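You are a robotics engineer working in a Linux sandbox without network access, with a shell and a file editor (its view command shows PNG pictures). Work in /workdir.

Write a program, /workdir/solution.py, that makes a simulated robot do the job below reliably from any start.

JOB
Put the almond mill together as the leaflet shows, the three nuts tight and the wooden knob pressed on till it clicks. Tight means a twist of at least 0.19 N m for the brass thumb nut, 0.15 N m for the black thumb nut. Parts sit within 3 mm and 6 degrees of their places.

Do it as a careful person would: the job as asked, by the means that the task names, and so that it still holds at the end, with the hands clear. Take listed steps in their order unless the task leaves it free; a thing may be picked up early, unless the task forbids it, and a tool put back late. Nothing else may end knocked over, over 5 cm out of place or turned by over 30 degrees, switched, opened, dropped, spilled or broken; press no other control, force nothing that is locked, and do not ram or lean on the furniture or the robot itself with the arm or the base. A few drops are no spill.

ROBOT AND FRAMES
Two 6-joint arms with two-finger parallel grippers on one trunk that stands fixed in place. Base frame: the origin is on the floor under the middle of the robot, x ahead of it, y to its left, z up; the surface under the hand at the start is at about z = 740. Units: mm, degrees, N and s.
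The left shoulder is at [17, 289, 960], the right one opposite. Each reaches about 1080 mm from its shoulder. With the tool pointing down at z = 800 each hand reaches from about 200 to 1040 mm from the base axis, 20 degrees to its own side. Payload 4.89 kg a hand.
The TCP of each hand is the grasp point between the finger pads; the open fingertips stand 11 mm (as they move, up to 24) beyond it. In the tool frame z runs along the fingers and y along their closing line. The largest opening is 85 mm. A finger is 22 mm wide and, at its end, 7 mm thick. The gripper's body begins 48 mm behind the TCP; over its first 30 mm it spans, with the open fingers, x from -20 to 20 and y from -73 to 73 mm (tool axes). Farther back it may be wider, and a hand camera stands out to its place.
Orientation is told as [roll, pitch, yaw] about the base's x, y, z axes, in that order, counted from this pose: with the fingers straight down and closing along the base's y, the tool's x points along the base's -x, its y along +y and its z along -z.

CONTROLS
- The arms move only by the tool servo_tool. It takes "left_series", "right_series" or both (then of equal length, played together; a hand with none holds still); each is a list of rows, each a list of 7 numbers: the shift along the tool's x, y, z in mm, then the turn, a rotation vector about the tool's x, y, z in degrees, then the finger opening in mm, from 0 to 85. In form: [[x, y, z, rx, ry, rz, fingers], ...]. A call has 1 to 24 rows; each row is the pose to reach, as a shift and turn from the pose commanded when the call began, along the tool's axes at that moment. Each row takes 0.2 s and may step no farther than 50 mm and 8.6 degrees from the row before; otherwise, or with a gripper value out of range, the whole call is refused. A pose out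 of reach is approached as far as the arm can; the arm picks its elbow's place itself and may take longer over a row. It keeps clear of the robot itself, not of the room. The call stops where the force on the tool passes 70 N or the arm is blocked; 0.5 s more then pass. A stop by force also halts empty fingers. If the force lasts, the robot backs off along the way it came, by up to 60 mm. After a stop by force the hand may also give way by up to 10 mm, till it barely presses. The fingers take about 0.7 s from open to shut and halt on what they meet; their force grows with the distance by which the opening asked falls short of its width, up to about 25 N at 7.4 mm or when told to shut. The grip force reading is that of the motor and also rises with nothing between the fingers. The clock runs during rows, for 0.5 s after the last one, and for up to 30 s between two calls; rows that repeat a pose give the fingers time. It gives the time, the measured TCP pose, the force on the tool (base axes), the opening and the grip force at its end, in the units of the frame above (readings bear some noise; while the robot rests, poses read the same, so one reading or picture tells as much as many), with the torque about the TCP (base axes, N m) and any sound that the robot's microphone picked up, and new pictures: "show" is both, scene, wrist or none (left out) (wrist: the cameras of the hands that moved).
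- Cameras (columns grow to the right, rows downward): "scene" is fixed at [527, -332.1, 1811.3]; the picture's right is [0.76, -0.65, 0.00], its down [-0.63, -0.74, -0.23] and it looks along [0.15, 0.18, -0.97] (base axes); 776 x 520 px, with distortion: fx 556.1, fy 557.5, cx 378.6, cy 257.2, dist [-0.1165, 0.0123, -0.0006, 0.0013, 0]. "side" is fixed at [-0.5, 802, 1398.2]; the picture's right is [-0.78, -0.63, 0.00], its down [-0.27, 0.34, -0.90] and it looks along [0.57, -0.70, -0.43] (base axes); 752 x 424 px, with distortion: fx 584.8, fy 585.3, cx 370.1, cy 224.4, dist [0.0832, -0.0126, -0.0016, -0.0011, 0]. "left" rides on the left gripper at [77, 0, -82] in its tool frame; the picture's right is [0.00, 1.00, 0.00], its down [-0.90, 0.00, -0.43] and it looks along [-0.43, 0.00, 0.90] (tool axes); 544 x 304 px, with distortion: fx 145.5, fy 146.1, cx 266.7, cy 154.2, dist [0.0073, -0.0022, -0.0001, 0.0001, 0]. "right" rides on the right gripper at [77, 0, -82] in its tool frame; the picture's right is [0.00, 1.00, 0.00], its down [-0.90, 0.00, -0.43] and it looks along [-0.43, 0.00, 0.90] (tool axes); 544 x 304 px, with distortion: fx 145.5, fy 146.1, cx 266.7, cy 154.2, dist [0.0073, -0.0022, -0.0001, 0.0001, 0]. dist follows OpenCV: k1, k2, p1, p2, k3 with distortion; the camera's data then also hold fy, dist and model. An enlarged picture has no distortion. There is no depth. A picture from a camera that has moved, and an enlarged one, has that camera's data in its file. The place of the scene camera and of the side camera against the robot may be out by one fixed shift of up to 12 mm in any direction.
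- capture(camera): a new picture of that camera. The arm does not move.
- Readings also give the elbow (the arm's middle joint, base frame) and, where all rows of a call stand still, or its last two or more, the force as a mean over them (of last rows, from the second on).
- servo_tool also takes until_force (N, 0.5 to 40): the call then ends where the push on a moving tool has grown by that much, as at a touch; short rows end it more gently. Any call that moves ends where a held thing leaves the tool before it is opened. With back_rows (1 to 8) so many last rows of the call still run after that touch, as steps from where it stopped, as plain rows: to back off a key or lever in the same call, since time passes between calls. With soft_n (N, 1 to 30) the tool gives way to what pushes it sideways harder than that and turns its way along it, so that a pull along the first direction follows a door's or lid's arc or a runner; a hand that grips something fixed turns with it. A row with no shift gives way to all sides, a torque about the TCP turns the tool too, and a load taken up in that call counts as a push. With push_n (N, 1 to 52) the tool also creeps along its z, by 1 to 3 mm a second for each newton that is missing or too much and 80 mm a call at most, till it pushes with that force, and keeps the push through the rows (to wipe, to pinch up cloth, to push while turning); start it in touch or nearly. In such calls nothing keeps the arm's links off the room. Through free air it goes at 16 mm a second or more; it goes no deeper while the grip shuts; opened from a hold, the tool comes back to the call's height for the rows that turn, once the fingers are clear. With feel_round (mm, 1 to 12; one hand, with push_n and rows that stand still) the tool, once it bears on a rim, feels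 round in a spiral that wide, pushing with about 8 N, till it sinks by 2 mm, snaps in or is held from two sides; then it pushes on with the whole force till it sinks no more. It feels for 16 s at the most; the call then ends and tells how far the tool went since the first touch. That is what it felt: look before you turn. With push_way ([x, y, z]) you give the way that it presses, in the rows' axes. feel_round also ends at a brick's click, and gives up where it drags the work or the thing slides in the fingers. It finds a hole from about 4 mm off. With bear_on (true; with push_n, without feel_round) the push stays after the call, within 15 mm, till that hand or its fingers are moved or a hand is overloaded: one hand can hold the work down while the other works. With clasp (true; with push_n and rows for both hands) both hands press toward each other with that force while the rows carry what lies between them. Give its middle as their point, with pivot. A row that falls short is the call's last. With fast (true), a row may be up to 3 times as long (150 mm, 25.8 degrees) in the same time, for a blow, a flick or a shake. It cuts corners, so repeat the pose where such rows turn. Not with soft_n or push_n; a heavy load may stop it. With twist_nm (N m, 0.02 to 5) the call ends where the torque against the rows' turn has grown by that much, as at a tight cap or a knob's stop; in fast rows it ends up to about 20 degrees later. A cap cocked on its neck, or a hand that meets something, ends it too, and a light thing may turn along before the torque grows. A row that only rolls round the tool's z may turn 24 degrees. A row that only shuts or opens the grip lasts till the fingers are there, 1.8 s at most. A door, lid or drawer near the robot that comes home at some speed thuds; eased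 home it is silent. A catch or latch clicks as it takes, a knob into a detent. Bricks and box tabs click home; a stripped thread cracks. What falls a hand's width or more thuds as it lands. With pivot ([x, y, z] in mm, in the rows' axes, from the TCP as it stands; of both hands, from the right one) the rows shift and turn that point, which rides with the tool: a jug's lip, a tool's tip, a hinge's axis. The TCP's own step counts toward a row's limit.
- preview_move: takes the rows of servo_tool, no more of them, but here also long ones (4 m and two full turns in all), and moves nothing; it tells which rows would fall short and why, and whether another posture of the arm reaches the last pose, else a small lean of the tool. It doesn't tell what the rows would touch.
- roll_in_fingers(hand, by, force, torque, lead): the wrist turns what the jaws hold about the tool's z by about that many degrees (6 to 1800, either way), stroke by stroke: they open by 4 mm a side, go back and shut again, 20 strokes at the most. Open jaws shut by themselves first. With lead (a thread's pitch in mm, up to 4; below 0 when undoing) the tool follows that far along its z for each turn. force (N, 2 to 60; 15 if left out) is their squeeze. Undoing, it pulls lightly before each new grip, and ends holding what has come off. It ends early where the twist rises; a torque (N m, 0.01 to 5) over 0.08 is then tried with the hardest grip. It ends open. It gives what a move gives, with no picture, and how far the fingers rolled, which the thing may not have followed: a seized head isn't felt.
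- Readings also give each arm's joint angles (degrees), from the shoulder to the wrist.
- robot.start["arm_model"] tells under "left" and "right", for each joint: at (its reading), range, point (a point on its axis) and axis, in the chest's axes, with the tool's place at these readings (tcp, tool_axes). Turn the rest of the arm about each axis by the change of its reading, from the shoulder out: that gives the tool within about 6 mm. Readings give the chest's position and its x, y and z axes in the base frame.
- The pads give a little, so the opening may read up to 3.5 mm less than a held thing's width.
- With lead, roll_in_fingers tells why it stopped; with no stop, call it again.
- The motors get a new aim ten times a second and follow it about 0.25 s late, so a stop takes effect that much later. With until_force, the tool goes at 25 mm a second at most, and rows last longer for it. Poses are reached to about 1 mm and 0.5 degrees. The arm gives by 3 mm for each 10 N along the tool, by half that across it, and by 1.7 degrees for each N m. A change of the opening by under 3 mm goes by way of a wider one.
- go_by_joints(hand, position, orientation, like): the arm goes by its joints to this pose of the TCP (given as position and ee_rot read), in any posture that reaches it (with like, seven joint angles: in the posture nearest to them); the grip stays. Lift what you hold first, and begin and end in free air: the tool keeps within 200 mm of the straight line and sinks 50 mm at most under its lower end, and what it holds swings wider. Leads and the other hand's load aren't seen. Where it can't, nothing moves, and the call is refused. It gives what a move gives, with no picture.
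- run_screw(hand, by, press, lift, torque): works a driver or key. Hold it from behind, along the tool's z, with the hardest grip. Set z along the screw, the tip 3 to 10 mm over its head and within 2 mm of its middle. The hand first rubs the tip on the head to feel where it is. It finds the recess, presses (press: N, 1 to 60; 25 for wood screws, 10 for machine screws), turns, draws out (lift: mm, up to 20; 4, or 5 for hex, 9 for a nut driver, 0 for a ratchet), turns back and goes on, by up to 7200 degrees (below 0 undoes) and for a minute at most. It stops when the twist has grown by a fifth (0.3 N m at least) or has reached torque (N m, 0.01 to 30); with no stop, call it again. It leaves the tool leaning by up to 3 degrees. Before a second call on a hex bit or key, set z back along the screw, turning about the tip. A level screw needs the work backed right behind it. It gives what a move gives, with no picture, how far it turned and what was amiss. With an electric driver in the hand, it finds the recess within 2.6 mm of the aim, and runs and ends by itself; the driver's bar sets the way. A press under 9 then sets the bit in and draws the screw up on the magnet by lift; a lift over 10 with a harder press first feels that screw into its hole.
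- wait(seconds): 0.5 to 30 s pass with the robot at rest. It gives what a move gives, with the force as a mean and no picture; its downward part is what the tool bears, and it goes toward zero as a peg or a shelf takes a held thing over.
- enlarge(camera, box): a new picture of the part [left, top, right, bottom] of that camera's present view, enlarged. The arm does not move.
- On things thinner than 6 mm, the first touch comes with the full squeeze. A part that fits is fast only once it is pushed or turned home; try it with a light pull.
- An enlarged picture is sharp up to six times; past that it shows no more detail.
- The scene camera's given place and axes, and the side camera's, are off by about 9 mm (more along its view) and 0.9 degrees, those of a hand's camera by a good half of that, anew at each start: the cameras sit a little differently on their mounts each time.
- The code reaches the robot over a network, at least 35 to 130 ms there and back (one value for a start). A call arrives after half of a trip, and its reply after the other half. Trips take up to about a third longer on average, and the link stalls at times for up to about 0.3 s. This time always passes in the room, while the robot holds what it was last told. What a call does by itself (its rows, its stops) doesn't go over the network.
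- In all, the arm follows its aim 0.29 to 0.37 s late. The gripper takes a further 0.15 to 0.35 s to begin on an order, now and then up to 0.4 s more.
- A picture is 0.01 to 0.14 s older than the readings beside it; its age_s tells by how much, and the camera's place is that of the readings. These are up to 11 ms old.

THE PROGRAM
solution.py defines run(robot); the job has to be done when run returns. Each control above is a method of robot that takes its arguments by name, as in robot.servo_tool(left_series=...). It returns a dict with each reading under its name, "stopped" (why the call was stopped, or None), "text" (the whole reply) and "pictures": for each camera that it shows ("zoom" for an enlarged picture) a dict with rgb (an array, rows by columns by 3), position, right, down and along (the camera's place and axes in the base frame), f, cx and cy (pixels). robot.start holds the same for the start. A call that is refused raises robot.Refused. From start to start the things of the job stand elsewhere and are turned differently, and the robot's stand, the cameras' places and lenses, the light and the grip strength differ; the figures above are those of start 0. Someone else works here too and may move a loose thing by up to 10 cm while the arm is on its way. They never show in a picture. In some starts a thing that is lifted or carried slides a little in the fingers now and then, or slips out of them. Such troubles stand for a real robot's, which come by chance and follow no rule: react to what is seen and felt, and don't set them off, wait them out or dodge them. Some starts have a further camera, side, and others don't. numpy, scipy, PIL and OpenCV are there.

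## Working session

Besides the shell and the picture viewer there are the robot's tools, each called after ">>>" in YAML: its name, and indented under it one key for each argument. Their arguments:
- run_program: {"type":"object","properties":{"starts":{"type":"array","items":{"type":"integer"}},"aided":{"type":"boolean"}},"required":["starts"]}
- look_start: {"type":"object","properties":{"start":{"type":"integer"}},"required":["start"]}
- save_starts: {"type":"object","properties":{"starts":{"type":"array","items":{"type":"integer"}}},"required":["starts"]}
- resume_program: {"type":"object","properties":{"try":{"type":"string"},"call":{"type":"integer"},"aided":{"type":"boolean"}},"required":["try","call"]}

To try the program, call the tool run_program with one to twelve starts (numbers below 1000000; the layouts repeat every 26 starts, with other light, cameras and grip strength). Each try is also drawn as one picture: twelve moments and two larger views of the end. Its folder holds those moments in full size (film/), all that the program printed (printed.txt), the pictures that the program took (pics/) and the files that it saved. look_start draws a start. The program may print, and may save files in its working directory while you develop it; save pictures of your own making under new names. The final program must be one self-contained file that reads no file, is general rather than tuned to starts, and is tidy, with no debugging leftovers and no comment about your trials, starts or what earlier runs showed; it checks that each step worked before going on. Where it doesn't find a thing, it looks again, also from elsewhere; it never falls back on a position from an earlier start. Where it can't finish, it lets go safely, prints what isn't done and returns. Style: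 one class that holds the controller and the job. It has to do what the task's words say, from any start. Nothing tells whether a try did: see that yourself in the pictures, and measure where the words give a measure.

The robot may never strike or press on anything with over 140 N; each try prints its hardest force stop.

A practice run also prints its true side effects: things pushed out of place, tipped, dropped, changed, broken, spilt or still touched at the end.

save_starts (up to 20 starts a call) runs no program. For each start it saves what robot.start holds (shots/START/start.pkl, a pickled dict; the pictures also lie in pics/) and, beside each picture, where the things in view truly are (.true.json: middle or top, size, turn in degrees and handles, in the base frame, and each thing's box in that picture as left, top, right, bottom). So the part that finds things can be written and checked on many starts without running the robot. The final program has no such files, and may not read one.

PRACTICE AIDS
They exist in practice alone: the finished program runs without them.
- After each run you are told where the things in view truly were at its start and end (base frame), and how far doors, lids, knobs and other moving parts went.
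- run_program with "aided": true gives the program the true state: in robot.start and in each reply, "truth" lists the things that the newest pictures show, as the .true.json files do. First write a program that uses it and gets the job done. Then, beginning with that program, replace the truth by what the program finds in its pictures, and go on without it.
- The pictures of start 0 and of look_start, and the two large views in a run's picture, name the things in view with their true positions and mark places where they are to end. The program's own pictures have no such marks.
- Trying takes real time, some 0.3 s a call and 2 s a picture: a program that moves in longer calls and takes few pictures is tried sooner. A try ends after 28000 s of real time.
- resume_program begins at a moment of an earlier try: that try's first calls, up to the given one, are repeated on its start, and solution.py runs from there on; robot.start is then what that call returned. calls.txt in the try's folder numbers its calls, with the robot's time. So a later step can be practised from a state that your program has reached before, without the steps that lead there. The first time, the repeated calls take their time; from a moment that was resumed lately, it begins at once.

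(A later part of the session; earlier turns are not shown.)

```bash
cd /workdir/dev; cat src/b_parts.py; cat src/d_survey.py
```

```text
# ---------------------------------------------------------------- the mill's parts

POST = 62.0
CRANK_PIN = 76.3
CRANK_BEARING, ROOMY_BEARING = -35.0, -128.0
CRANK_DROOP = 13.0
DRAWER_SEAT = pose((0, -45.3, 6), 90)
DRAWER_KNOB = 17.8
KNOB_AXIS = pose((0, 0, 20.8), pitch=-90)
BODY_AND_LANE = box(-85, 85, -170, 60, 0, 60)
KNOB_ON_CRANK = shift(CRANK_PIN, 0, 7.4)
BLOCK_HOLES = (-50, 0, 50)


def part(name, solids, holes, tints, width, band, floor, rests=(0, 90, 180), turns=None, grip_x=None, step=1.5):
    """A kind of part, standing on its origin.

    The pads take it where it is `width` wide, between the heights in `band`, and keep above `floor`:
    across its y at grip_x, else across its axis. It can lie tipped about its y by the angles in `rests`.
    `turns` is the turn that leaves it unchanged, None if any does.
    """
    form = shape(solids, holes, grain=4 * step)
    tipped = [pose(pitch=angle) for angle in rests]
    return Rec(name=name, form=form, step=step, creases=creases(form, step), tints=np.array(tints), width=width,
               band=band, floor=floor, rests=[raised(at, -apply(at, form.skin)[:, 2].min()) for at in tipped],
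               turns=turns, grip_x=grip_x)


# Colours, as tints against the bench's wood.
GREEN, RED, BROWN, CREAM = (-0.56, 0.12, 0.0), (0.85, 0.22, -0.9), (0.18, -0.08, -0.87), (-0.07, 0.03, -0.15)
WHITE, STEEL, BLACK, IRON = (-0.15, 0.21, 0.42), (-0.15, 0.18, -0.1), (-0.16, 0.23, -0.8), (-0.04, 0.08, -0.85)
BRASS, BRONZE, BOXWOOD = (0.06, -0.67, -0.25), (0.28, -0.4, -0.2), (0.07, -0.05, -0.55)
RED_GLINT = (0.55, 0.22, -0.5)
BRASS_GLINTS, BRONZE_GLINTS = [(-0.05, -0.45, 0.3), (-0.14, -0.15, 0.45)], [(0.1, -0.25, 0.3), (-0.1, 0.0, 0.4)]

BODY = part(
    "mill body",
    [box(-85, 85, -60, 60, 0, 6), box(-73.2, -28.8, -45.3, 48.2, 6, 44.5), box(28.8, 73.2, -45.3, 48.2, 6, 44.5),
     box(-28.8, 28.8, 42, 48.2, 6, 44.5), box(-75, 75, -45.1, 51.1, 44.5, 55.5), cylinder(32, 55.5, 61),
     *(cylinder(6.4, 55.5, 144, x) for x in (-POST, POST)),
     *(lathe((2.9, 144), (2.9, 162), (2, 163), at=shift(x)) for x in (-POST, POST))],
    [lathe((26.6, 55.5), (26.6, 59.5), (27.2, 61), (27.2, 80)), cylinder(8.05, 44, 55.5),
     *(cylinder(4.25, 44, 55.5, y=y) for y in (-17.5, 17.5))],
    [GREEN], width=64, band=(57, 61), floor=56.7, rests=[0], turns=360, step=3)
DRAWER = part(
    "flour drawer",
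    [box(0, 83.3, -27.8, 27.8, 0, 33.3), box(-4.9, 0, -29.5, 29.5, 0, 40),
     lathe((4, 4.9), (4, 16), at=KNOB_AXIS), lathe((8.9, 16), (8.9, 23), (6.5, 26), at=KNOB_AXIS)],
    [box(3, 81, -25.4, 25.4, 3, 33.3)],
    [BOXWOOD, BROWN], width=55.6, band=(10, 32), floor=9, rests=(0, 90, 175.4), turns=360, grip_x=14.5, step=2.5)
BUSH = part("bronze bush", [cylinder(7.4, 0, 8), cylinder(11.8, 8, 17)], [lathe((6, 0), (5.3, 1), (5.3, 17))],
            [BRONZE, *BRONZE_GLINTS], width=23.6, band=(9, 17), floor=10.5, rests=(0, 90, 61.2, 180))
SPINDLE = part(
    "mill spindle",
    [lathe((4, 0), (5, 1.5), (5, 15)), cylinder(9, 15, 19.2), square(5.04, 19.2, 37.3), cylinder(4.95, 37.3, 123.2),
     square(3.45, 123.2, 130.3), cylinder(2.7, 130.3, 143)], [],
    [STEEL, WHITE, IRON], width=9.9, band=(92, 122), floor=85, rests=[92.9], turns=90)
CONE = part("grinding cone", [lathe((15.7, 0), (15.7, 10.5), (10.6, 22))], [square(5.6, 0, 22)],
            [IRON, STEEL], width=32, band=(0, 10), floor=1.5, rests=(0, 112.2, 90, 180), turns=90)
RING = part("grinding ring", [cylinder(26.05, 0, 30)], [lathe((19.1, 0), (21.5, 30))],
            [IRON, STEEL], width=52.1, band=(14, 30), floor=12, step=2)
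HOPPER = part("mill hopper", [lathe((29.8, 0), (29.8, 28), (38.3, 53))],
              [cylinder(26.7, 0, 8), lathe((22.1, 8), (35.7, 53))],
              [CREAM], width=76.6, band=(50, 53), floor=38, rests=(0, 81, 180), step=2.5)
BRIDGE = part("mill bridge", [box(-76, 76, -13, 13, 0, 8)],
              [cylinder(8.25, 0, 8), *(cylinder(3.7, 0, 8, x) for x in (-POST, POST))],
              [GREEN], width=26, band=(0, 8), floor=1.5, rests=[0], turns=180, grip_x=0, step=2.5)
BRASS_NUT = part("brass thumb nut", [cylinder(7.5, 0, 3.8), cylinder(12.55, 3.8, 14)], [cylinder(3.25, 0, 14)],
                 [BRASS, *BRASS_GLINTS], width=25.8, band=(4, 14), floor=4)
COLLAR = part("red collar", [cylinder(14.05, 0, 12)], [cylinder(5.3, 0, 12)],
              [RED, RED_GLINT], width=28.4, band=(0, 12), floor=2, rests=(0, 90))
CRANK = part("mill crank", [box(-11.9, 88.2, -11, 11, 0, 7.4), cylinder(4, 7.4, 24, CRANK_PIN)], [square(3.95, 0, 7.4)],
             [STEEL, WHITE], width=22, band=(0, 7.4), floor=1.5, rests=(0, 190.7), turns=360, grip_x=8, step=2)
BLACK_NUT = part("black thumb nut", [cylinder(7.9, 0, 4.8), cylinder(12.4, 4.8, 16), lathe((9, 16), (5.8, 19))],
                 [cylinder(2.9, 0, 13)], [BLACK], width=25.6, band=(5, 16), floor=4.5, rests=(0, 90, 46.8, 180))
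KNOB = part("wooden knob", [lathe((11.45, 0), (11.45, 17), (14.5, 24), (14.5, 32.8), (8.5, 39))],
            [cylinder(4.2, 0, 17)], [BROWN], width=29, band=(24, 33), floor=15, rests=(0, 82.8, 134, 180))
BLOCK = part("parts block", [box(-85, 85, -30, 30, 0, 20)], [cylinder(6, 5, 20, x) for x in BLOCK_HOLES],
             [WHITE], width=60, band=(0, 20), floor=2, rests=[0], turns=180, grip_x=0, step=3)
LEAFLET = part("leaflet", [box(0, 1, -213, 213, 0, 305, pose(pitch=30))], [],
               [WHITE], width=0, band=None, floor=0, rests=[0], turns=360, step=6)
TOPS = [(BODY, box(-75, 75, -45, 51, 0, 55.5)), (BLOCK, BLOCK.form.solids[0])]
KIT = [BODY, BLOCK, DRAWER, BUSH, BUSH, SPINDLE, CONE, RING, HOPPER, BRIDGE, BRASS_NUT, BRASS_NUT, COLLAR, CRANK,
       BLACK_NUT, KNOB]

# ---------------------------------------------------------------- the robot

SIDES = {"left": 1, "right": -1}
DOWN = np.diag([-1.0, 1.0, -1.0, 1.0])
CAMERA_MOUNT = shift(77, 0, -82) @ pose(pitch=-25.44) @ spin(90)
UPPER_ARM, FOREARM, WRIST_SIDE, WRIST_AHEAD, WRIST_TO_TCP = 425.0, 392.0, 134.0, 100.0, 242.0
FULL_OPENING = 85.0


def pointing(xyz, yaw, tilt=0.0):
    """A tool pose whose fingers lean from straight down toward the heading yaw."""
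    return pose(xyz, yaw, -tilt) @ DOWN


def finger_tip(opening):
    """How far the fingertips stand beyond the TCP."""
    return np.sqrt(57.5 ** 2 - (opening / 2 - 5.1) ** 2) - 32.7


@lru_cache(maxsize=None)
def gripper(opening):
    """The hand's shape in the tool frame."""
    def link(y0, z0, y1, z1, half_width, side):
        at = side @ pose((0, y0, z0), roll=bearing((y1 - y0, z1 - z0)))
        return box(-half_width, half_width, 0, np.hypot(y1 - y0, z1 - z0), -7, 7, at)

    tip, y = finger_tip(opening), opening / 2
    solids = [box(-20, 20, -42, 42, -100, -48), cylinder(38, -200, -98), box(-57, -33, -15, 15, -125, -85),
              box(64, 101, -15, 15, -119, -85), box(38, 70, -10, 10, -125, -105)]
    for side in (spin(0), spin(180)):
        solids += [box(-11, 11, y, y + 7.5, tip - 37.5, tip, side), box(-8, 8, y + 7.5, y + 13, tip - 38, tip - 6, side),
                   box(-15, 15, y + 3, y + 31, tip - 57, tip - 38, side),
                   link(13, -58, y + 9, tip - 45, 19, side), link(59, -90, y + 24, tip - 50, 12, side)]
    return shape(solids, grain=8.0)


def arm_posture(side, base, tools):
    """For a stack of tool poses: balls that cover the arm, room left in its joints, and its last joint's turn."""
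    z = tools[:, :3, 2]
    wrist = tools[:, :3, 3] - WRIST_TO_TCP * z
    w = wrist - base
    radius = length(w[:, :2])
    heading = np.arctan2(w[:, 1], w[:, 0]) + side * np.arcsin(np.minimum(WRIST_SIDE / radius, 1))
    ahead = np.c_[np.cos(heading), np.sin(heading), 0 * heading]
    left = np.c_[-np.sin(heading), np.cos(heading), 0 * heading]
    u = unit(np.cross(z, left))
    bend = wrist - WRIST_AHEAD * u
    out, up = ((bend - base) * ahead).sum(1), (bend - base)[:, 2]
    stretch = np.hypot(out, up)
    lift = np.arctan2(up, out) + np.arccos(np.clip(
        (UPPER_ARM ** 2 + stretch ** 2 - FOREARM ** 2) / (2 * UPPER_ARM * stretch), -1, 1))
    elbow = base + UPPER_ARM * (np.cos(lift)[:, None] * ahead + np.sin(lift)[:, None] * [0, 0, 1])
    inward = -side * WRIST_SIDE * left
    links = [(base + inward, elbow + inward, 6, 58), (elbow + inward, elbow, 3, 62), (elbow, bend - inward, 8, 47),
             (bend - inward, bend, 4, 52), (bend, wrist, 3, 48), (wrist - 15 * z, wrist + 30 * z, 2, 45)]
    balls = np.stack([a + k * (b - a) for a, b, n, _ in links for k in np.linspace(0, 1, n)], 1)
    radii = np.concatenate([np.full(n, float(r)) for _, _, n, r in links])
    roll = np.degrees(np.arctan2(-(u * tools[:, :3, 1]).sum(1), -(u * tools[:, :3, 0]).sum(1)))
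    reach = (UPPER_ARM + FOREARM - 10 - stretch) / 4
    room = np.array([reach, (stretch - 190) / 4, (radius - 190) / 4,
                     (170 - abs(roll)) / 3, 60 * (0.96 - abs((z * left).sum(1)))]).min(1)
    return Rec(balls=balls, radii=radii, room=room, reach=reach, heading=np.degrees(heading), roll=roll)


# ---------------------------------------------------------------- the bench from above

MAP_GRAIN = 0.8
MAP_LO, MAP_HI = np.array([250.0, -800.0]), np.array([1350.0, 560.0])
STRAIGHT_DOWN = pose(yaw=-90, roll=180)


def make_map(views, level):
    """Joins views from one place into one that looks straight down on the plane z = level."""
    def lens(f, centre):
        return np.array([[f, 0, centre[0]], [0, f, centre[1]], [0, 0, 1]])

    eye = views[0].camera[:3, 3]
    f, centre = (eye[2] - level) / MAP_GRAIN, (MAP_HI - eye[:2])[::-1] / MAP_GRAIN
    size = tuple(int(n) for n in (MAP_HI - MAP_LO)[::-1] / MAP_GRAIN)
    rgb, known = np.zeros((*size[::-1], 3), np.float32), np.zeros(size[::-1], bool)
    columns, rows = np.meshgrid(*map(np.arange, size), sparse=True)
    for view in views:
        warp = lens(view.f, view.centre) @ (inv(view.camera) @ STRAIGHT_DOWN)[:3, :3] @ np.linalg.inv(lens(f, centre))
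        tile = cv2.warpPerspective(np.dstack([view.rgb, np.ones_like(view.rgb[..., 0])]), warp, size,
                                   flags=cv2.INTER_LINEAR | cv2.WARP_INVERSE_MAP)
        covered = (tile[..., 3] > 0.999) & (warp[2, 0] * columns + warp[2, 1] * rows + warp[2, 2] > 0)
        rgb[covered], known = tile[covered, :3], known | covered
    chart = make_view(dict(rgb=rgb, f=f, cx=centre[0], cy=centre[1]), shift(*eye) @ STRAIGHT_DOWN)
    chart.level, chart.known = level, known
    return chart


def on_level(chart, pixels):
    """The points of the ground under these pixels of a map."""
    rays = np.insert((np.asarray(pixels, float) - chart.centre) / chart.f, 2, 1, axis=-1)
    return apply(chart.camera, rays * (chart.camera[2, 3] - chart.level))


def outline(view, points):
    """The corners of the convex outline of these points in the view."""
    return cv2.convexHull(project(view, apply(inv(view.camera), points)).astype(np.float32))[:, 0]


def fill(image, corners, value, rim=0):
    corners = np.rint(np.clip(corners, -9000, 9000)).astype(np.int32)
    cv2.fillConvexPoly(image, corners, value)
    if rim:
        cv2.polylines(image, [corners], True, value, int(2 * rim))
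    return image


def crop(view, lo, hi):
    lo = np.clip(lo, 0, view.size - 2).astype(int)
    hi = np.clip(hi, lo + 2, view.size).astype(int)
    cut = {name: image[lo[1]:hi[1], lo[0]:hi[0]] for name, image in vars(view).items()
           if isinstance(image, np.ndarray) and image.shape[:2] == view.rgb.shape[:2]}
    return Rec(**{**vars(view), **cut, "centre": view.centre - lo, "size": hi - lo})


def mark_wood(chart):
    """Gives the map each pixel's tint against the wood near it, the bench's outline, and `marks`:
    1 where something lies on the bench, -1 on bare wood, 0 elsewhere."""
    def spread(image):
        small = cv2.GaussianBlur(cv2.resize(image, None, fx=0.1, fy=0.1, interpolation=cv2.INTER_AREA), (0, 0), 4)
        return cv2.resize(small, tuple(int(n) for n in chart.size))

    red, green, blue = np.moveaxis(np.log(cv2.GaussianBlur(chart.rgb, (0, 0), 1.2) + 6), -1, 0)
    tint = np.dstack([red - green, blue - green, green])
    wood = (abs(tint - [0.2, -0.3, 5]) < [0.17, 0.17, 0.7]).all(-1)
    usual = np.median(tint[wood][::50], axis=0) if wood.any() else np.zeros(3, np.float32)
    weight = (abs(tint - usual) < [0.06, 0.07, 0.4]).all(-1).astype(np.float32)
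    chart.tint = tint - (spread(tint * weight[..., None]) + 0.02 * usual) / (spread(weight)[..., None] + 0.02)
    wood = (length(chart.tint[..., :2]) < 0.065) & (abs(chart.tint[..., 2] + 0.1) < 0.4)
    wood = cv2.morphologyEx(wood.astype(np.uint8), cv2.MORPH_OPEN, np.ones((5, 5)))
    borders = cv2.findContours(wood, cv2.RETR_EXTERNAL, cv2.CHAIN_APPROX_SIMPLE)[0]
    largest = max(borders, key=cv2.contourArea, default=np.zeros((3, 1, 2), np.int32))
    chart.bench = cv2.convexHull(largest)[:, 0]
    on_bench = fill(np.zeros_like(wood), chart.bench, 1) & chart.known
    chart.marks = cv2.erode(on_bench, np.ones((13, 13))) * (1 - 2 * wood.astype(np.float32))


def wall_pose(chart, heading):
    """The pose, with x pointing into it, of the wall that bounds the bench on the side toward heading."""
    def side(angle):
        along = apply(spin(-angle), corners)
        far = along[:, 0].max()
        return np.ptp(along[along[:, 0] > far - 4, 1]) - abs(angle - heading), angle, far

    corners = on_level(chart, chart.bench)
    _, angle, far = max(side(angle) for angle in heading + span(5, 0.25))
    return spin(angle) @ shift(far, 0, chart.level)


def blobs(chart):
    """The outlines of what lies on the bench and is not yet accounted for, the largest first."""
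    marked = cv2.morphologyEx((chart.marks > 0).astype(np.uint8), cv2.MORPH_OPEN, np.ones((5, 5)))
    borders = cv2.findContours(marked, cv2.RETR_EXTERNAL, cv2.CHAIN_APPROX_SIMPLE)[0]
    return sorted((b[:, 0] for b in borders if cv2.contourArea(b) * MAP_GRAIN ** 2 > 140),
                  key=cv2.contourArea, reverse=True)


def silhouette(view, form, at):
    return [outline(view, apply(at, points)) for points in form.skins]


def fill_all(size, outlines, rim=0):
    image = np.zeros(size, np.float32)
    for corners in outlines:
        fill(image, corners, 1, rim)
    return image


def stencil(size, outlines, rim):
    """Weights that add up the marks within the outlines and the bare wood round them."""
    inner = fill_all(size, outlines)
    ring = fill_all(size, outlines, rim) - inner
    return inner / max(inner.sum(), 1) - ring / max(ring.sum(), 1) / 2


def best_cover(chart, kind, at):
    """Shifts the part to where its outline holds most marks and has most wood round it. Returns worth and pose."""
    outlines = [corners / 3 for corners in silhouette(chart, kind.form, at)]
    corner = np.floor(np.vstack(outlines).min(0)) - 4
    size = (np.ceil(np.vstack(outlines).max(0) - corner).astype(int) + 4)[::-1]
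    pad = size // 2
    marks = np.pad(cv2.blur(chart.marks, (3, 3))[::3, ::3], np.c_[pad + 1, pad + 1])
    weights = stencil(size, [corners - corner for corners in outlines], 3)
    _, worth, _, where = cv2.minMaxLoc(cv2.matchTemplate(marks, weights, cv2.TM_CCORR))
    right, down = 3 * (where - corner - pad[::-1] - 1) * (chart.camera[2, 3] - apply(at, kind.form.middle)[2]) / chart.f
    return worth, shift(-down, -right) @ at


def turned(kind, at, angle, axis=(0, 0, 1)):
    """The pose turned about the part's middle."""
    middle = apply(at, kind.form.middle)
    return shift(*middle) @ twist([0, 0, 0, *np.multiply(angle, axis)]) @ shift(*-middle) @ at


def lowest(kind, at):
    return apply(at, kind.form.skin)[:, 2].min()


def lying(kind, rest, spot, yaw):
    """The pose of a part that rests in this way with its middle over the spot."""
    return pose(spot, yaw) @ shift(*-apply(rest, kind.form.middle)[:2]) @ rest


def stands(at):
    return abs(at[2, 2]) > 0.97


def looks_round(kind, at):
    return kind.turns is None and stands(at)


def headings(kind, rest, step):
    """The turns on the bench that make a part in this rest look different."""
    return [0] if looks_round(kind, rest) else range(0, kind.turns if stands(rest) else 360, step)


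def lay_on(chart, kind, at, turn, covers=()):
    """The pose near this one at which the part's edges meet the map's best, and their score."""
    corners = outline(chart, apply(at, kind.form.skin))
    view = crop(chart, corners.min(0) - 25, corners.max(0) + 25)
    turn_step = np.degrees(1.0 / kind.form.radius)
    for reach, turn, step in ((9, turn, 1.5), (1.5, min(turn, 2 * turn_step), 0.5)):
        poses = [turned(kind, at, angle) for angle in span(turn, turn_step * step)]
        edges = edges_seen(view, kind, at, [(form, at @ seat, 1.0) for form, seat in covers])
        at, score = search(view, edges, poses, level_shifts(reach, step), step)
    return at, score


def colour_miss(kind, tint):
    return length((kind.tints - tint[..., None, :]) / [0.16, 0.2, 0.7]).min(-1)


def recognise(chart, blob, kind, covers):
    """The likeliest pose of a part of this kind among the marks of the blob, with its worth."""
    view = crop(chart, blob.min(0) - 20, blob.max(0) + 20)
    area = cv2.drawContours(np.zeros(view.marks.shape), [blob - np.rint(chart.centre - view.centre).astype(int)], 0, 1, -1)
    view.marks = np.where(area, 1, np.minimum(view.marks, 0)).astype(np.float32)
    best = Rec(worth=0.0)
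    like = ((colour_miss(kind, view.tint[::3, ::3]) < 1) & (view.marks[::3, ::3] > 0)).sum() * (3 * MAP_GRAIN) ** 2
    if like < 0.12 * np.prod(np.sort(kind.form.hi - kind.form.lo)[:2]):
        return best
    for rest in kind.rests:
        if best.worth > SURE_WORTH and rest[2, 2] > -0.99:
            continue
        yaws = headings(kind, rest, 15 if stands(rest) and kind.turns == 90 else 10)
        guesses = [best_cover(view, kind, lying(kind, rest, on_level(chart, blob.mean(0)), yaw)) for yaw in yaws]
        guesses.sort(key=lambda guess: -guess[0])
        for cover, at in guesses[:6 if len(guesses) == 6 else 3]:
            if cover < max(0.7, guesses[0][0] - 0.2):
                break
            at, score = lay_on(chart, kind, at, 7 * (len(guesses) > 1), covers)
            weights = stencil(view.marks.shape, silhouette(view, kind.form, at), 9)
            if weights.max() > 0:
                miss = colour_miss(kind, np.median(view.tint[weights > 0], axis=0))
                cover = (weights * view.marks).sum()
                worth = score + 0.3 * (cover - 1.2) - 0.12 * miss ** 2 - 0.04 * (rest is not kind.rests[0])
                if worth > best.worth:
                    best = Rec(kind=kind, pose=at, worth=worth, score=score, cover=cover, miss=miss)
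    return best


def strike_out(chart, form, at, rim=4.0):
    """Takes the marks of a known shape off the map."""
    area = np.zeros(chart.marks.shape, np.uint8)
    for solid in form.solids:
        points = apply(at, skin(solid, 8))
        points = points[points[:, 2] < chart.camera[2, 3] - 20]
        if len(points):
            fill(area, outline(chart, points), 1, rim / MAP_GRAIN)
    chart.marks[(area > 0) & (chart.marks > 0)] = 0


def top_of(chart, base, top, at, covers):
    """The piece of the map round the body or the block, with its top for the ground and the covers struck out."""
    corners = outline(chart, apply(at, lattice(*np.c_[top.lo, top.hi][:2], [top.hi[2]])))
    piece = crop(chart, corners.min(0) - 120, corners.max(0) + 120)
    area = fill(np.zeros(piece.marks.shape, np.uint8), corners - chart.centre + piece.centre, 1)
    piece.marks = np.where(area, np.where(colour_miss(base, piece.tint) < 1.5, -1, 1), piece.marks).astype(np.float32)
    piece.level = at[2, 3] + top.hi[2]
    for form, seat in [(base.form, at), *covers]:
        above = [solid for solid, points in zip(form.solids, form.skins) if apply(seat, points)[:, 2].max() > piece.level + 7]
        strike_out(piece, Rec(solids=above), seat, 2)
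    return piece


def strangers(chart):
    """A box and its pose for each thing on the map that is not accounted for. A large one may be a leaflet."""
    shadow = (length(chart.tint[..., :2]) < 0.15) & (chart.tint[..., 2] > -0.9)
    for blob in blobs(Rec(marks=chart.marks * ~shadow)):
        middle, sides, angle = cv2.minAreaRect(on_level(chart, blob)[:, :2].astype(np.float32))
        x, y = np.array(sides) / 2
        if min(sides) > 10:
            height = 270 if min(sides) > 100 else 45 if min(sides) < 45 else 60
            yield box(-x, x, -y, y, 0, height), pose((*middle, chart.level), angle)


def find_leaflet(chart):
    """The pose at which the leaflet, which stands out over the bench's back, covers no wood and has most wood round it."""
    at = pose((900, -130, chart.level))
    corners = outline(chart, lattice((600, 1300), (-550, 300), [chart.level]))
    view = crop(chart, corners.min(0), corners.max(0))
    view.marks = np.minimum(view.marks, 0)
    for _ in range(3):
        at = best_cover(view, LEAFLET, at)[1]
    return lay_on(chart, LEAFLET, at, 6)[0]


SURE_WORTH, LEAST_WORTH = 0.42, 0.2


def find_parts(chart, wanted, built=(), misses=(), least=LEAST_WORTH):
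    """Finds parts of the wanted kinds on the map, the surest first.

    `built` lists what the body carries, and `misses` the kinds and places of sightings that have proved wrong.
    """
    def likely(s):
        return s.worth > least and not any(s.kind is kind and length(s.pose[:3, 3] - place) < 6 for kind, place in misses)

    def strike(s, rim):
        for form, seat in [(s.kind.form, shift()), *(built if s.kind is BODY else ())]:
            strike_out(chart, form, s.pose @ seat, rim)

    found, wanted, tried = [], list(wanted), {}
    while wanted:
        sightings = []
        for blob, kind in product(blobs(chart), {id(kind): kind for kind in wanted}.values()):
            key = blob.tobytes(), kind.name
            if key not in tried:
                tried[key] = recognise(chart, blob, kind, built if kind is BODY else ())
            sightings.append(tried[key])
        sightings = list(filter(likely, sightings))
        if not sightings:
            break
        new = [max(sightings, key=lambda s: s.worth + s.kind.form.radius / 400)]
        if new[0].kind is BLOCK and any(kind is SPINDLE for kind in wanted):
            holes = [new[0].pose @ shift(x, 0, 5) for x in BLOCK_HOLES]
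            at, score = max((lay_on(chart, SPINDLE, at, 0, [(BLOCK.form, inv(at) @ new[0].pose)]) for at in holes),
                            key=lambda fit: fit[1])
            if score > 0.16:
                new.append(Rec(kind=SPINDLE, pose=at, worth=score))
        for sighting in new:
            strike(sighting, 4)
            wanted.pop([kind is sighting.kind for kind in wanted].index(True))
        found += new
    for sighting in found:
        strike(sighting, 12)
    return found
```

```bash
cd /workdir/dev; cat ld.py sr.py; cd ../runs; for d in 01[7-9]_* 02[08]_* 030_*; do grep -H "left the fingers\|not where it was\|did not get hold" $d/printed.txt | sed 's/\/printed.txt:Trouble with//' | cut -c1-120; done
```

```text
"load a checkpoint offline: s=load(try,call)"
import os,sys
exec(open('/workdir/solution.py').read())
def load(t,c):
    s=Dev.__new__(Dev);s.foreign=[];s.hints=[];s.__dict__.update(Up(open(f'/workdir/runs/{t}/ck/{c}.pkl','rb')).load());s.logf=sys.stdout;[t.__dict__.setdefault('rough',t.sighted is not None) for t in s.things];return s
def picture(t,c):
    calls=[int(l.split()[0]) for l in open(f'/workdir/runs/{t}/calls.txt') if 'enlarge' in l and l.split()[0].isdigit()]
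    fs=sorted(glob.glob(f'/workdir/runs/{t}/pics/*_zoom.png'),key=lambda f:int(os.path.basename(f).split('_')[0]))
    f=fs[calls.index(c)-len(calls)];p=json.load(open(f[:-4]+'.json'));p['rgb']=cv2.imread(f)[...,::-1];return p
def replay(t,c):
    "state just after enlarge call c; its look() returns that picture"
    s=load(t,c-1);p=picture(t,c);s.n=c
    s.call=lambda *a,**k:dict(pictures={'zoom':p});s.hand=min(SIDES,key=lambda h:length((s.tool(h)@s.mount[h])[:3,3]-p['position']))
    s.view=s.look(s.hand,np.zeros((1,3)),0);s.p=p;return s
def tpose(s,kind,near=None):
    c=[truth_pose(t) for t in load(s.t,s.n).readings['truth'] if t['name']==kind.name];return c
"sr.py TRY FIRSTCALL: replays a survey offline (FIRSTCALL = its first enlarge call); overlay -> a.png"
exec(open('/workdir/dev/ld.py').read())
def resurvey(t,c,show=True):
    s=load(t,c-1); pics=[picture(t,c+k) for k in range(9)]; truth=load(t,c+8).readings.get('truth') or []
    s.call=lambda *a,**k:dict(pictures={'zoom':pics.pop(0)}); s.park=lambda h:None; s.locate_mill=lambda at:print('body',None if at is None else at[:3,3]); s.say=print
    keep={}; cb=s.chart_bench
    def chart_bench(cam):
        keep['c']=cb(cam); keep['m']=keep['c'].marks.copy(); return keep['c']
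    s.chart_bench=chart_bench; DBG.job=None
    t0=time.time(); s.survey(); ch=keep['c']; print('time',round(time.time()-t0,1))
    im=ch.rgb[...,::-1].astype(np.uint8).copy()
    im[ch.marks>0]=im[ch.marks>0]//2+np.array([127,0,127],np.uint8)
    print('hints',[(h.kind.name,h.pose[:3,3]) for h in s.hints]); s.things+=[s.sight(h) for h in s.hints]
    for th in s.things:
        if th.sighted is None: continue
        mid=apply(th.pose,th.kind.form.middle); near=[x for x in truth if x['name']==th.kind.name]
        d=min([length(mid[:2]-x['centre'][:2]) for x in near],default=-1)
        if d>14 or d<0 or th.pose[2,2]<.9: print('  ',th.kind.name,mid.round(),'off',round(d,1),'z.z',th.pose[2,2].round(2),[(x['centre'],x['tilt']) for x in near])
        cv2.polylines(im,[np.int32(outline(ch,apply(th.sighted,th.kind.form.skin)))],True,(0,255,0))
    for th in s.strangers: cv2.polylines(im,[np.int32(outline(ch,apply(th.sighted,th.kind.form.skin*[1,1,0])))],True,(0,0,255))
    if show: cv2.imwrite('/workdir/dev/a.png',im[200:1250,:1600])
    return s,ch
if __name__=='__main__': resurvey(sys.argv[1],int(sys.argv[2]))
017_start0 the drawer: the flour drawer is not where it was
017_start0 the drawer: the fingers did not get hold of the flour drawer
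017_start0 the drawer: the fingers did not get hold of the flour drawer
017_start0 the drawer: the fingers did not get hold of the flour drawer
017_start0 the drawer: the fingers did not get hold of the flour drawer
017_start1 the drawer: the flour drawer is not where it was
017_start1 the drawer: the mill is not where it was
017_start1 the drawer: the mill is not where it was
017_start1 the drawer: the mill is not where it was
017_start1 the drawer: the mill is not where it was
017_start12 the drawer: the fingers did not get hold of the flour drawer
017_start12 the drawer: the fingers did not get hold of the flour drawer
017_start12 the drawer: the fingers did not get hold of the flour drawer
017_start12 the drawer: the fingers did not get hold of the flour drawer
017_start12 the drawer: the fingers did not get hold of the flour drawer
017_start4 the drawer: the fingers did not get hold of the flour drawer
017_start4 the drawer: the fingers did not get hold of the flour drawer
017_start4 the drawer: the fingers did not get hold of the flour drawer
017_start4 the drawer: the fingers did not get hold of the flour drawer
017_start4 the drawer: the fingers did not get hold of the flour drawer
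018_start1 the ring: the grinding ring left the fingers
019_start15 the lower bush: the bronze bush is not where it was
019_start15 the bridge: the fingers did not get hold of the mill bridge
019_start16 the drawer: the mill body left the fingers
019_start16 the drawer: the fingers did not get hold of the mill body
019_start16 the drawer: the mill body left the fingers
019_start3 the second brass nut: the brass thumb nut left the fingers
019_start7 the bridge: the mill bridge is not where it was
020_start26 the drawer: the flour drawer left the fingers
020_start26 the bridge: the mill bridge left the fingers
020_start27 the cone: the grinding cone left the fingers
020_start27 the cone: the grinding cone is not where it was
020_start27 the cone: the grinding cone is not where it was
020_start31 the drawer: the flour drawer is not where it was
028_start43 the drawer: the flour drawer left the fingers
028_start43 the first brass nut: the brass thumb nut left the fingers
028_start44 the second brass nut: the brass thumb nut left the fingers
028_start44 the black nut: the fingers did not get hold of the mill crank
028_start45 the black nut: the black thumb nut is not where it was
028_start58 the bridge: the mill bridge left the fingers
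028_start58 the crank: the mill crank left the fingers
028_start89 the crank: the mill crank is not where it was
030_start120 the drawer: the flour drawer is not where it was
030_start53 the hopper: the mill hopper is not where it was
030_start64 the second brass nut: the brass thumb nut is not where it was
030_start64 the knob: the wooden knob left the fingers
030_start70 the hopper: the mill hopper is not where it was
030_start87 the ring: the fingers did not get hold of the grinding ring
030_start88 the first brass nut: the brass thumb nut left the fingers
030_start88 the second brass nut: the brass thumb nut is not where it was
030_start94 the drawer: the grinding cone left the fingers
030_start94 the spindle: the mill spindle left the fingers
030_start94 the spindle: the mill spindle is not where it was
```

```bash
cd /workdir/dev; export OMP_NUM_THREADS=1; grep "chart_bench" ../runs/030_start94/log.txt | awk '{print $1,$3}' | tr '\n' ' ' | cut -c1-1500; echo; python3 sr.py 030_start94 153; python3 -c "
import cv2;im=cv2.imread('a.png');cv2.imwrite('a.png',cv2.resize(im[430:900,480:1060],None,fx=1.8,fy=1.8))"
```

```text
3 survey/chart_bench 4 survey/chart_bench 5 survey/chart_bench 6 survey/chart_bench 7 survey/chart_bench 8 survey/chart_bench 9 survey/chart_bench 10 survey/chart_bench 11 survey/chart_bench 57 survey/chart_bench 58 survey/chart_bench 59 survey/chart_bench 60 survey/chart_bench 61 survey/chart_bench 62 survey/chart_bench 63 survey/chart_bench 64 survey/chart_bench 65 survey/chart_bench 153 survey/chart_bench 154 survey/chart_bench 155 survey/chart_bench 156 survey/chart_bench 157 survey/chart_bench 158 survey/chart_bench 159 survey/chart_bench 160 survey/chart_bench 161 survey/chart_bench 167 <lambda>/stack/lower_onto/bring/loose/search_for/chart_bench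 168 <lambda>/stack/lower_onto/bring/loose/search_for/chart_bench 169 <lambda>/stack/lower_onto/bring/loose/search_for/chart_bench 170 <lambda>/stack/lower_onto/bring/loose/search_for/chart_bench 171 <lambda>/stack/lower_onto/bring/loose/search_for/chart_bench 172 <lambda>/stack/lower_onto/bring/loose/search_for/chart_bench 173 <lambda>/stack/lower_onto/bring/loose/search_for/chart_bench 174 <lambda>/stack/lower_onto/bring/loose/search_for/chart_bench 175 <lambda>/stack/lower_onto/bring/loose/search_for/chart_bench 178 <lambda>/stack/lower_onto/bring/loose/search_for/chart_bench 179 <lambda>/stack/lower_onto/bring/loose/search_for/chart_bench 180 <lambda>/stack/lower_onto/bring/loose/search_for/chart_bench 181 <lambda>/stack/lower_onto/bring/loose/search_for/chart_bench 182 <lambda>/stack/lower_onto/bring/loose/search_for/chart_

survey ['mill spindle'] []
body [685.68 -58.47 740.09]
time 16.5
hints []
   parts block [755. 151. 750.] off -1 z.z 1.0 []
```

```bash
cd /workdir/dev; cat src/a_geo.py src/c_vision.py
```

```text
"""Puts the almond mill together in the leaflet's order. Units: mm, degrees, N."""

from functools import lru_cache, partial
from itertools import chain, product
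from types import SimpleNamespace as Rec

import cv2
import numpy as np
from scipy.optimize import least_squares
from scipy.spatial.distance import cdist
from scipy.spatial.transform import Rotation

# ---------------------------------------------------------------- poses


def pose(xyz=(0, 0, 0), yaw=0.0, pitch=0.0, roll=0.0):
    """A 4 x 4 pose: turned about x, then y, then z, then shifted."""
    m = shift(*xyz)
    m[:3, :3] = Rotation.from_euler("xyz", [roll, pitch, yaw], degrees=True).as_matrix()
    return m


def shift(x=0.0, y=0.0, z=0.0):
    m = np.eye(4)
    m[:3, 3] = x, y, z
    return m


def twist(v):
    """The pose of a shift and a rotation vector."""
    m = shift(*v[:3])
    m[:3, :3] = cv2.Rodrigues(np.radians(np.array(v[3:6], float)))[0]
    return m


def untwist(m):
    return np.r_[m[:3, 3], Rotation.from_matrix(m[:3, :3]).as_rotvec(degrees=True)]


def spin(angle):
    return twist([0, 0, 0, 0, 0, angle])


def nudged(m, v):
    """m turned about its own origin and shifted, both along the outer frame's axes."""
    return shift(*m[:3, 3]) @ twist(v) @ shift(*-m[:3, 3]) @ m


def raised(m, height):
    return shift(z=height) @ m


def inv(m):
    out = np.eye(4)
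    out[:3, :3] = m[:3, :3].T
    out[:3, 3] = -m[:3, :3].T @ m[:3, 3]
    return out


def apply(m, points):
    """The points carried by one pose, or by each of a stack of poses."""
    if m.ndim == 3:
        return points @ m[:, :3, :3].transpose(0, 2, 1) + m[:, None, :3, 3]
    return np.asarray(points, float) @ m[:3, :3].T + m[:3, 3]


def length(v):
    return np.linalg.norm(v, axis=-1)


def unit(v):
    return v / np.maximum(length(v), 1e-9)[..., None]


def wrap(angle, period=360.0):
    return (angle + period / 2) % period - period / 2


def bearing(v):
    return np.degrees(np.arctan2(v[1], v[0]))


def lattice(*axes):
    return np.stack(np.meshgrid(*axes, indexing="ij"), -1).reshape(-1, len(axes))


def span(reach, step):
    """Even steps from -reach to reach, zero among them."""
    n = int(np.ceil(reach / step))
    return np.linspace(-reach, reach, 2 * n + 1)


# ---------------------------------------------------------------- shapes


def lathe(*profile, at=shift()):
    """A solid of revolution about z from (radius, height) pairs."""
    r, z = np.array(profile, float).T
    return Rec(r=r, z=z, lo=np.array([-r.max(), -r.max(), z[0]]), hi=np.array([r.max(), r.max(), z[-1]]), at=at)


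def cylinder(radius, z0, z1, x=0.0, y=0.0):
    return lathe((radius, z0), (radius, z1), at=shift(x, y))


def box(x0, x1, y0, y1, z0, z1, at=shift()):
    return Rec(r=None, lo=np.array([x0, y0, z0], float), hi=np.array([x1, y1, z1], float), at=at)


def square(half, z0, z1):
    return box(-half, half, -half, half, z0, z1)


def gap(solid, points):
    """A lower bound of the points' distances from the solid, below zero inside it."""
    x, y, z = np.moveaxis((points - solid.at[:3, 3]) @ solid.at[:3, :3], -1, 0)
    ends = np.maximum(solid.lo[2] - z, z - solid.hi[2])
    if solid.r is not None:
        return np.maximum(ends, np.sqrt(x * x + y * y) - np.interp(z, solid.z, solid.r))
    sides = np.maximum(np.maximum(solid.lo[0] - x, x - solid.hi[0]), np.maximum(solid.lo[1] - y, y - solid.hi[1]))
    return np.maximum(ends, sides)


def inside(form, points, grow=0.0):
    hit = np.all((points > form.lo - grow) & (points < form.hi + grow), axis=-1)
    near = points[hit]
    filled = np.any([gap(solid, near) < grow for solid in form.solids], axis=0)
    for hole in form.holes:
        filled &= gap(hole, near) > -grow
    hit[hit] = filled
    return hit


def skin(solid, step):
    """Points that cover the solid's surface."""
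    counts = np.clip(np.ceil((solid.hi - solid.lo) / step).astype(int) + 1, 2, 16)
    u = lattice(*(np.linspace(-1, 1, n) for n in counts))
    u = u[abs(u).max(1) > 0.999]
    p = (solid.lo + solid.hi + u * (solid.hi - solid.lo)) / 2
    if solid.r is not None:
        p[:, :2] = unit(u[:, :2]) * (abs(u[:, :2]).max(1) * np.interp(p[:, 2], solid.z, solid.r))[:, None]
    return apply(solid.at, p)


def shape(solids, holes=(), grain=6.0):
    """Solids less holes, with points all over the solids and a ball round them."""
    skins = [skin(solid, grain) for solid in solids]
    points = np.vstack(skins)
    lo, hi = points.min(0), points.max(0)
    return Rec(solids=list(solids), holes=list(holes), skins=skins, skin=points, lo=lo - 0.5, hi=hi + 0.5,
               middle=(lo + hi) / 2, radius=length(points - (lo + hi) / 2).max())


def rims(solid, step):
    """Points and tangents along the circles of a lathe or the twelve edges of a box."""
    runs = []
    if solid.r is None:
        for a in range(3):
            n = int(np.clip((solid.hi[a] - solid.lo[a]) / step, 5, 40))
            axes = [(solid.lo[k], solid.hi[k]) for k in range(3)]
            axes[a] = np.linspace(solid.lo[a], solid.hi[a], n + 2)[1:-1]
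            runs.append((lattice(*axes), np.tile(np.eye(3)[a], (4 * n, 1))))
    else:
        for r, z in zip(solid.r, solid.z):
            a = np.linspace(0, 2 * np.pi, int(np.clip(2 * np.pi * r / step, 20, 72)), endpoint=False)
            runs.append((np.c_[r * np.cos(a), r * np.sin(a), z + 0 * a], np.c_[-np.sin(a), np.cos(a), 0 * a]))
    return [(apply(solid.at, p), t @ solid.at[:3, :3].T) for p, t in runs]


def creases(form, step):
    """Points, tangents and outward directions along the sharp edges of the shape's surface."""
    p, t = (np.vstack(v) for v in zip(*(run for s in form.solids + form.holes for run in rims(s, step))))
    u = unit(np.cross(t, np.where(abs(t[:, 2:]) > 0.9, [1, 0, 0], [0, 0, 1])))
    a = (np.arange(24)[:, None, None] + 0.5) * np.pi / 12
    ways = np.cos(a) * u + np.sin(a) * np.cross(t, u)
    free = ~inside(form, p + 0.3 * ways)
    share = free.mean(0)
    keep = (share > 0.1) & (share < 0.9) & (abs(share - 0.5) > 0.06)
    return p[keep], t[keep], unit((ways * free[..., None]).sum(0))[keep]


def flanks(form, eye, step):
    """Points, tangents and outward directions along the lathes' sides as seen from eye."""
    for solid in (s for s in form.solids if s.r is not None):
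        e, axes = apply(inv(solid.at), eye), solid.at[:3, :3]
        for r0, r1, z0, z1 in zip(solid.r, solid.r[1:], solid.z, solid.z[1:]):
            slope = (r1 - r0) / (z1 - z0)
            cosine = (r0 + slope * (e[2] - z0)) / max(length(e[:2]), 1e-6)
            if abs(cosine) > 0.95 or z1 - z0 < 2:
                continue
            n = int(np.clip((z1 - z0) / step, 2, 30))
            k = (np.arange(n)[:, None] + 0.5) / n
            for a in np.arctan2(e[1], e[0]) + np.array([-1, 1]) * np.arccos(cosine):
                d = np.array([np.cos(a), np.sin(a), 0])
                along = (r1 - r0) * d + [0, 0, z1 - z0]
                yield (apply(solid.at, r0 * d + [0, 0, z0] + k * along), np.tile(axes @ unit(along), (n, 1)),
                       np.tile(axes @ unit(d - [0, 0, slope]), (n, 1)))


# ---------------------------------------------------------------- pictures

RAY = np.cumsum(np.linspace(0.4, 6, 100))[:, None]


def make_view(picture, camera=None):
    """A picture with its camera's pose, its tones for edge finding and its field of edge directions."""
    if camera is None:
        camera = shift(*picture["position"])
        camera[:3, :3] = Rotation.from_matrix(np.c_[picture["right"], picture["down"], picture["along"]]).as_matrix()
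    rgb = np.asarray(picture["rgb"], np.float32)
    tone = cv2.GaussianBlur(16 * np.sqrt(rgb + 12), (0, 0), 0.8)
    dx, dy = (cv2.Sobel(tone, -1, *order, scale=0.25) for order in ((1, 0), (0, 1)))
    energy = (dx * dx + dy * dy).sum(-1) + 1e-6
    field = np.dstack([(dx * dx - dy * dy).sum(-1), 2 * (dx * dy).sum(-1)])
    field /= (np.sqrt(energy) * (np.sqrt(energy) + 15))[..., None]
    return Rec(rgb=rgb, tone=tone, field=field, camera=camera, f=float(picture["f"]), covers=[],
               centre=np.array([picture["cx"], picture["cy"]], float), size=np.array(rgb.shape[1::-1]))


def shrunk(picture, k):
    return dict(picture, rgb=cv2.resize(np.asarray(picture["rgb"], np.float32), None, fx=k, fy=k, interpolation=cv2.INTER_AREA),
                f=k * picture["f"], cx=k * (picture["cx"] + 0.5) - 0.5, cy=k * (picture["cy"] + 0.5) - 0.5)


def project(view, points):
    """Pixels of points that are given in the camera's frame."""
    return view.f * points[..., :2] / np.maximum(points[..., 2:], 1.0) + view.centre


def sample(image, pixels, border=cv2.BORDER_REPLICATE):
    flat = pixels.reshape(pixels.shape[0], -1, 2).astype(np.float32)
    got = cv2.remap(image, flat, None, cv2.INTER_LINEAR, borderMode=border)
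    return got.reshape(pixels.shape[:-1] + image.shape[2:])


def hidden(view, points, covers):
    """Which points lie behind one of the covers, each a (shape, pose, margin)."""
    way = view.camera[:3, 3] - points
    rays = points + np.minimum(RAY, length(way) - 40)[..., None] * unit(way)
    behind = np.zeros(len(points), bool)
    for form, at, margin in covers:
        near = ~behind & (length(np.cross(apply(at, form.middle) - points, unit(way))) < form.radius + margin)
        if near.any():
            behind[near] = inside(form, apply(inv(at), rays[:, near]), margin).any(0)
    return behind


def edges_seen(view, kind, at, covers=()):
    """The samples of a part's edges that should show in the picture when it stands at this pose."""
    eye = apply(inv(at), view.camera[:3, 3])
    p, t, out = (np.vstack(v) for v in zip(kind.creases, *flanks(kind.form, eye, kind.step)))
    keep = ~hidden(view, apply(at, p + 0.2 * out), [(kind.form, at, 0.0), *view.covers, *covers])
    keep &= length(np.cross(t, unit(eye - p))) > 0.25
    edges = Rec(points=p[keep], tangents=t[keep])
    pixels = edge_pixels(view, edges, at)[0]
    keep = np.all((pixels > 2) & (pixels < view.size - 3), axis=1)
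    return Rec(points=edges.points[keep], tangents=edges.tangents[keep])


def edge_pixels(view, edges, at):
    """Pixels and directions of the edge samples, for one pose or a stack of them."""
    seen_at = inv(view.camera) @ at
    pixels = project(view, apply(seen_at, edges.points))
    return pixels, unit(project(view, apply(seen_at, edges.points + 0.1 * edges.tangents)) - pixels)


def scores(view, edges, poses, shifts, step):
    """How well the edges lie on the picture's, for each pose and each of the shifts (step mm apart)."""
    if len(edges.points) < 10:
        return np.zeros((len(poses), len(shifts)))
    middle = apply(poses[0], edges.points.mean(0))
    eye = inv(view.camera)
    blur = 0.5 * step * view.f / max(apply(eye, middle)[2], 30)
    field = cv2.GaussianBlur(view.field, (0, 0), max(blur, 0.5)) * max(1.0, blur / 2) ** 0.5
    few = slice(None, None, len(edges.points) // 300 + 1)
    edges = Rec(points=edges.points[few], tangents=edges.tangents[few])
    rows = []
    for at in poses:
        tx, ty = edge_pixels(view, edges, at)[1].T
        pixels = project(view, apply(eye @ at, edges.points) + (shifts @ eye[:3, :3].T)[:, None])
        got = sample(field, pixels, cv2.BORDER_CONSTANT)
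        rows.append((got[..., 0] @ (ty * ty - tx * tx) - got[..., 1] @ (2 * tx * ty)) / len(tx))
    return np.array(rows)


def search(view, edges, poses, shifts, step):
    """The best of the shifted poses, with its score."""
    score = scores(view, edges, poses, shifts, step)
    row, column = divmod(score.argmax(), len(shifts))
    return shift(*shifts[column]) @ poses[row], score.max()


def nearest_edges(view, pixels, along, reach):
    """For each sample, the offset along its normal of the likeliest edge within reach pixels, and its weight."""
    offsets = span(reach + 2, 0.5)
    line = pixels[:, None] + offsets[:, None] * (along[:, ::-1] * [-1, 1])[:, None]
    tone = sum(sample(view.tone, line + k * along[:, None]) for k in (-1.5, 0, 1.5)) / 3
    c = length(tone[:, 4:] - tone[:, :-4])
    before, here, after, offsets = c[:, :-2], c[:, 1:-1], c[:, 2:], offsets[3:-3]
    peak = (here >= before) & (here > after) & (here > 3.5)
    best = np.arange(len(c)), (peak * here / (here + 25) * np.exp(-1.4 * (offsets / reach) ** 2)).argmax(1)
    fine = 0.25 * (before - after)[best] / np.minimum((before - 2 * here + after)[best], -1e-6)
    return offsets[best[1]] + np.clip(fine, -0.5, 0.5), (peak * here / (here + 12))[best]


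def refine(view, edges, placed, sigma, reaches=(3, 2.5, 2, 2)):
    """Fits x, known to be zero within sigma, so that the edges at the pose placed(x) meet the picture's."""
    sigma = np.maximum(np.array(sigma, float), 1e-3)
    x = np.zeros(len(sigma))
    if len(edges.points) < 10:
        return Rec(x=x, pose=placed(x), support=0.0, count=0)
    for reach in reaches:
        pixels, along = edge_pixels(view, edges, placed(x))
        offset, weight = nearest_edges(view, pixels, along, reach)
        moved = edge_pixels(view, edges, np.array([placed(x + 0.01 * d) for d in np.eye(len(x))]))[0] - pixels
        slopes = (moved * along[:, ::-1] * [-1, 1]).sum(-1).T / 0.01
        step = np.zeros(len(x))
        for _ in range(8):
            w = 0.25 * weight / (1 + ((offset - slopes @ step) / (0.3 * reach)) ** 2) ** 2
            step = np.linalg.solve(slopes.T @ (w[:, None] * slopes) + np.diag(sigma ** -2),
                                   slopes.T @ (w * offset) - x / sigma ** 2)
        x = x + step
    met = (weight > 0.3) & (abs(offset - slopes @ step) < 1.3)
    return Rec(x=x, pose=placed(x), support=met.mean(), count=len(met))


def match(view, edges, poses, shifts, step, moved, sigma):
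    """Refines the few best of the shifted poses, as moved(pose, x) allows, and returns the fit with most support."""
    marks = np.vstack([edges.points[::len(edges.points) // 12 + 1], np.zeros(3)])
    starts = []
    for best in np.argsort(-scores(view, edges, poses, shifts, step), axis=None)[:300]:
        row, column = divmod(best, len(shifts))
        at = shift(*shifts[column]) @ poses[row]
        if len(starts) < 6 and all(length(apply(at - other, marks)).max() > 2 * step for other in starts):
            starts.append(at)
    return max((refine(view, edges, partial(moved, at), sigma) for at in starts), key=lambda fit: fit.support)


def on_plane(at, x):
    return nudged(at, [*x[:3], 0, 0, x[3]])


def in_space(at, x):
    return at @ twist(x)


def level_shifts(reach, step):
    return lattice(span(reach, step), span(reach, step), [0])
```

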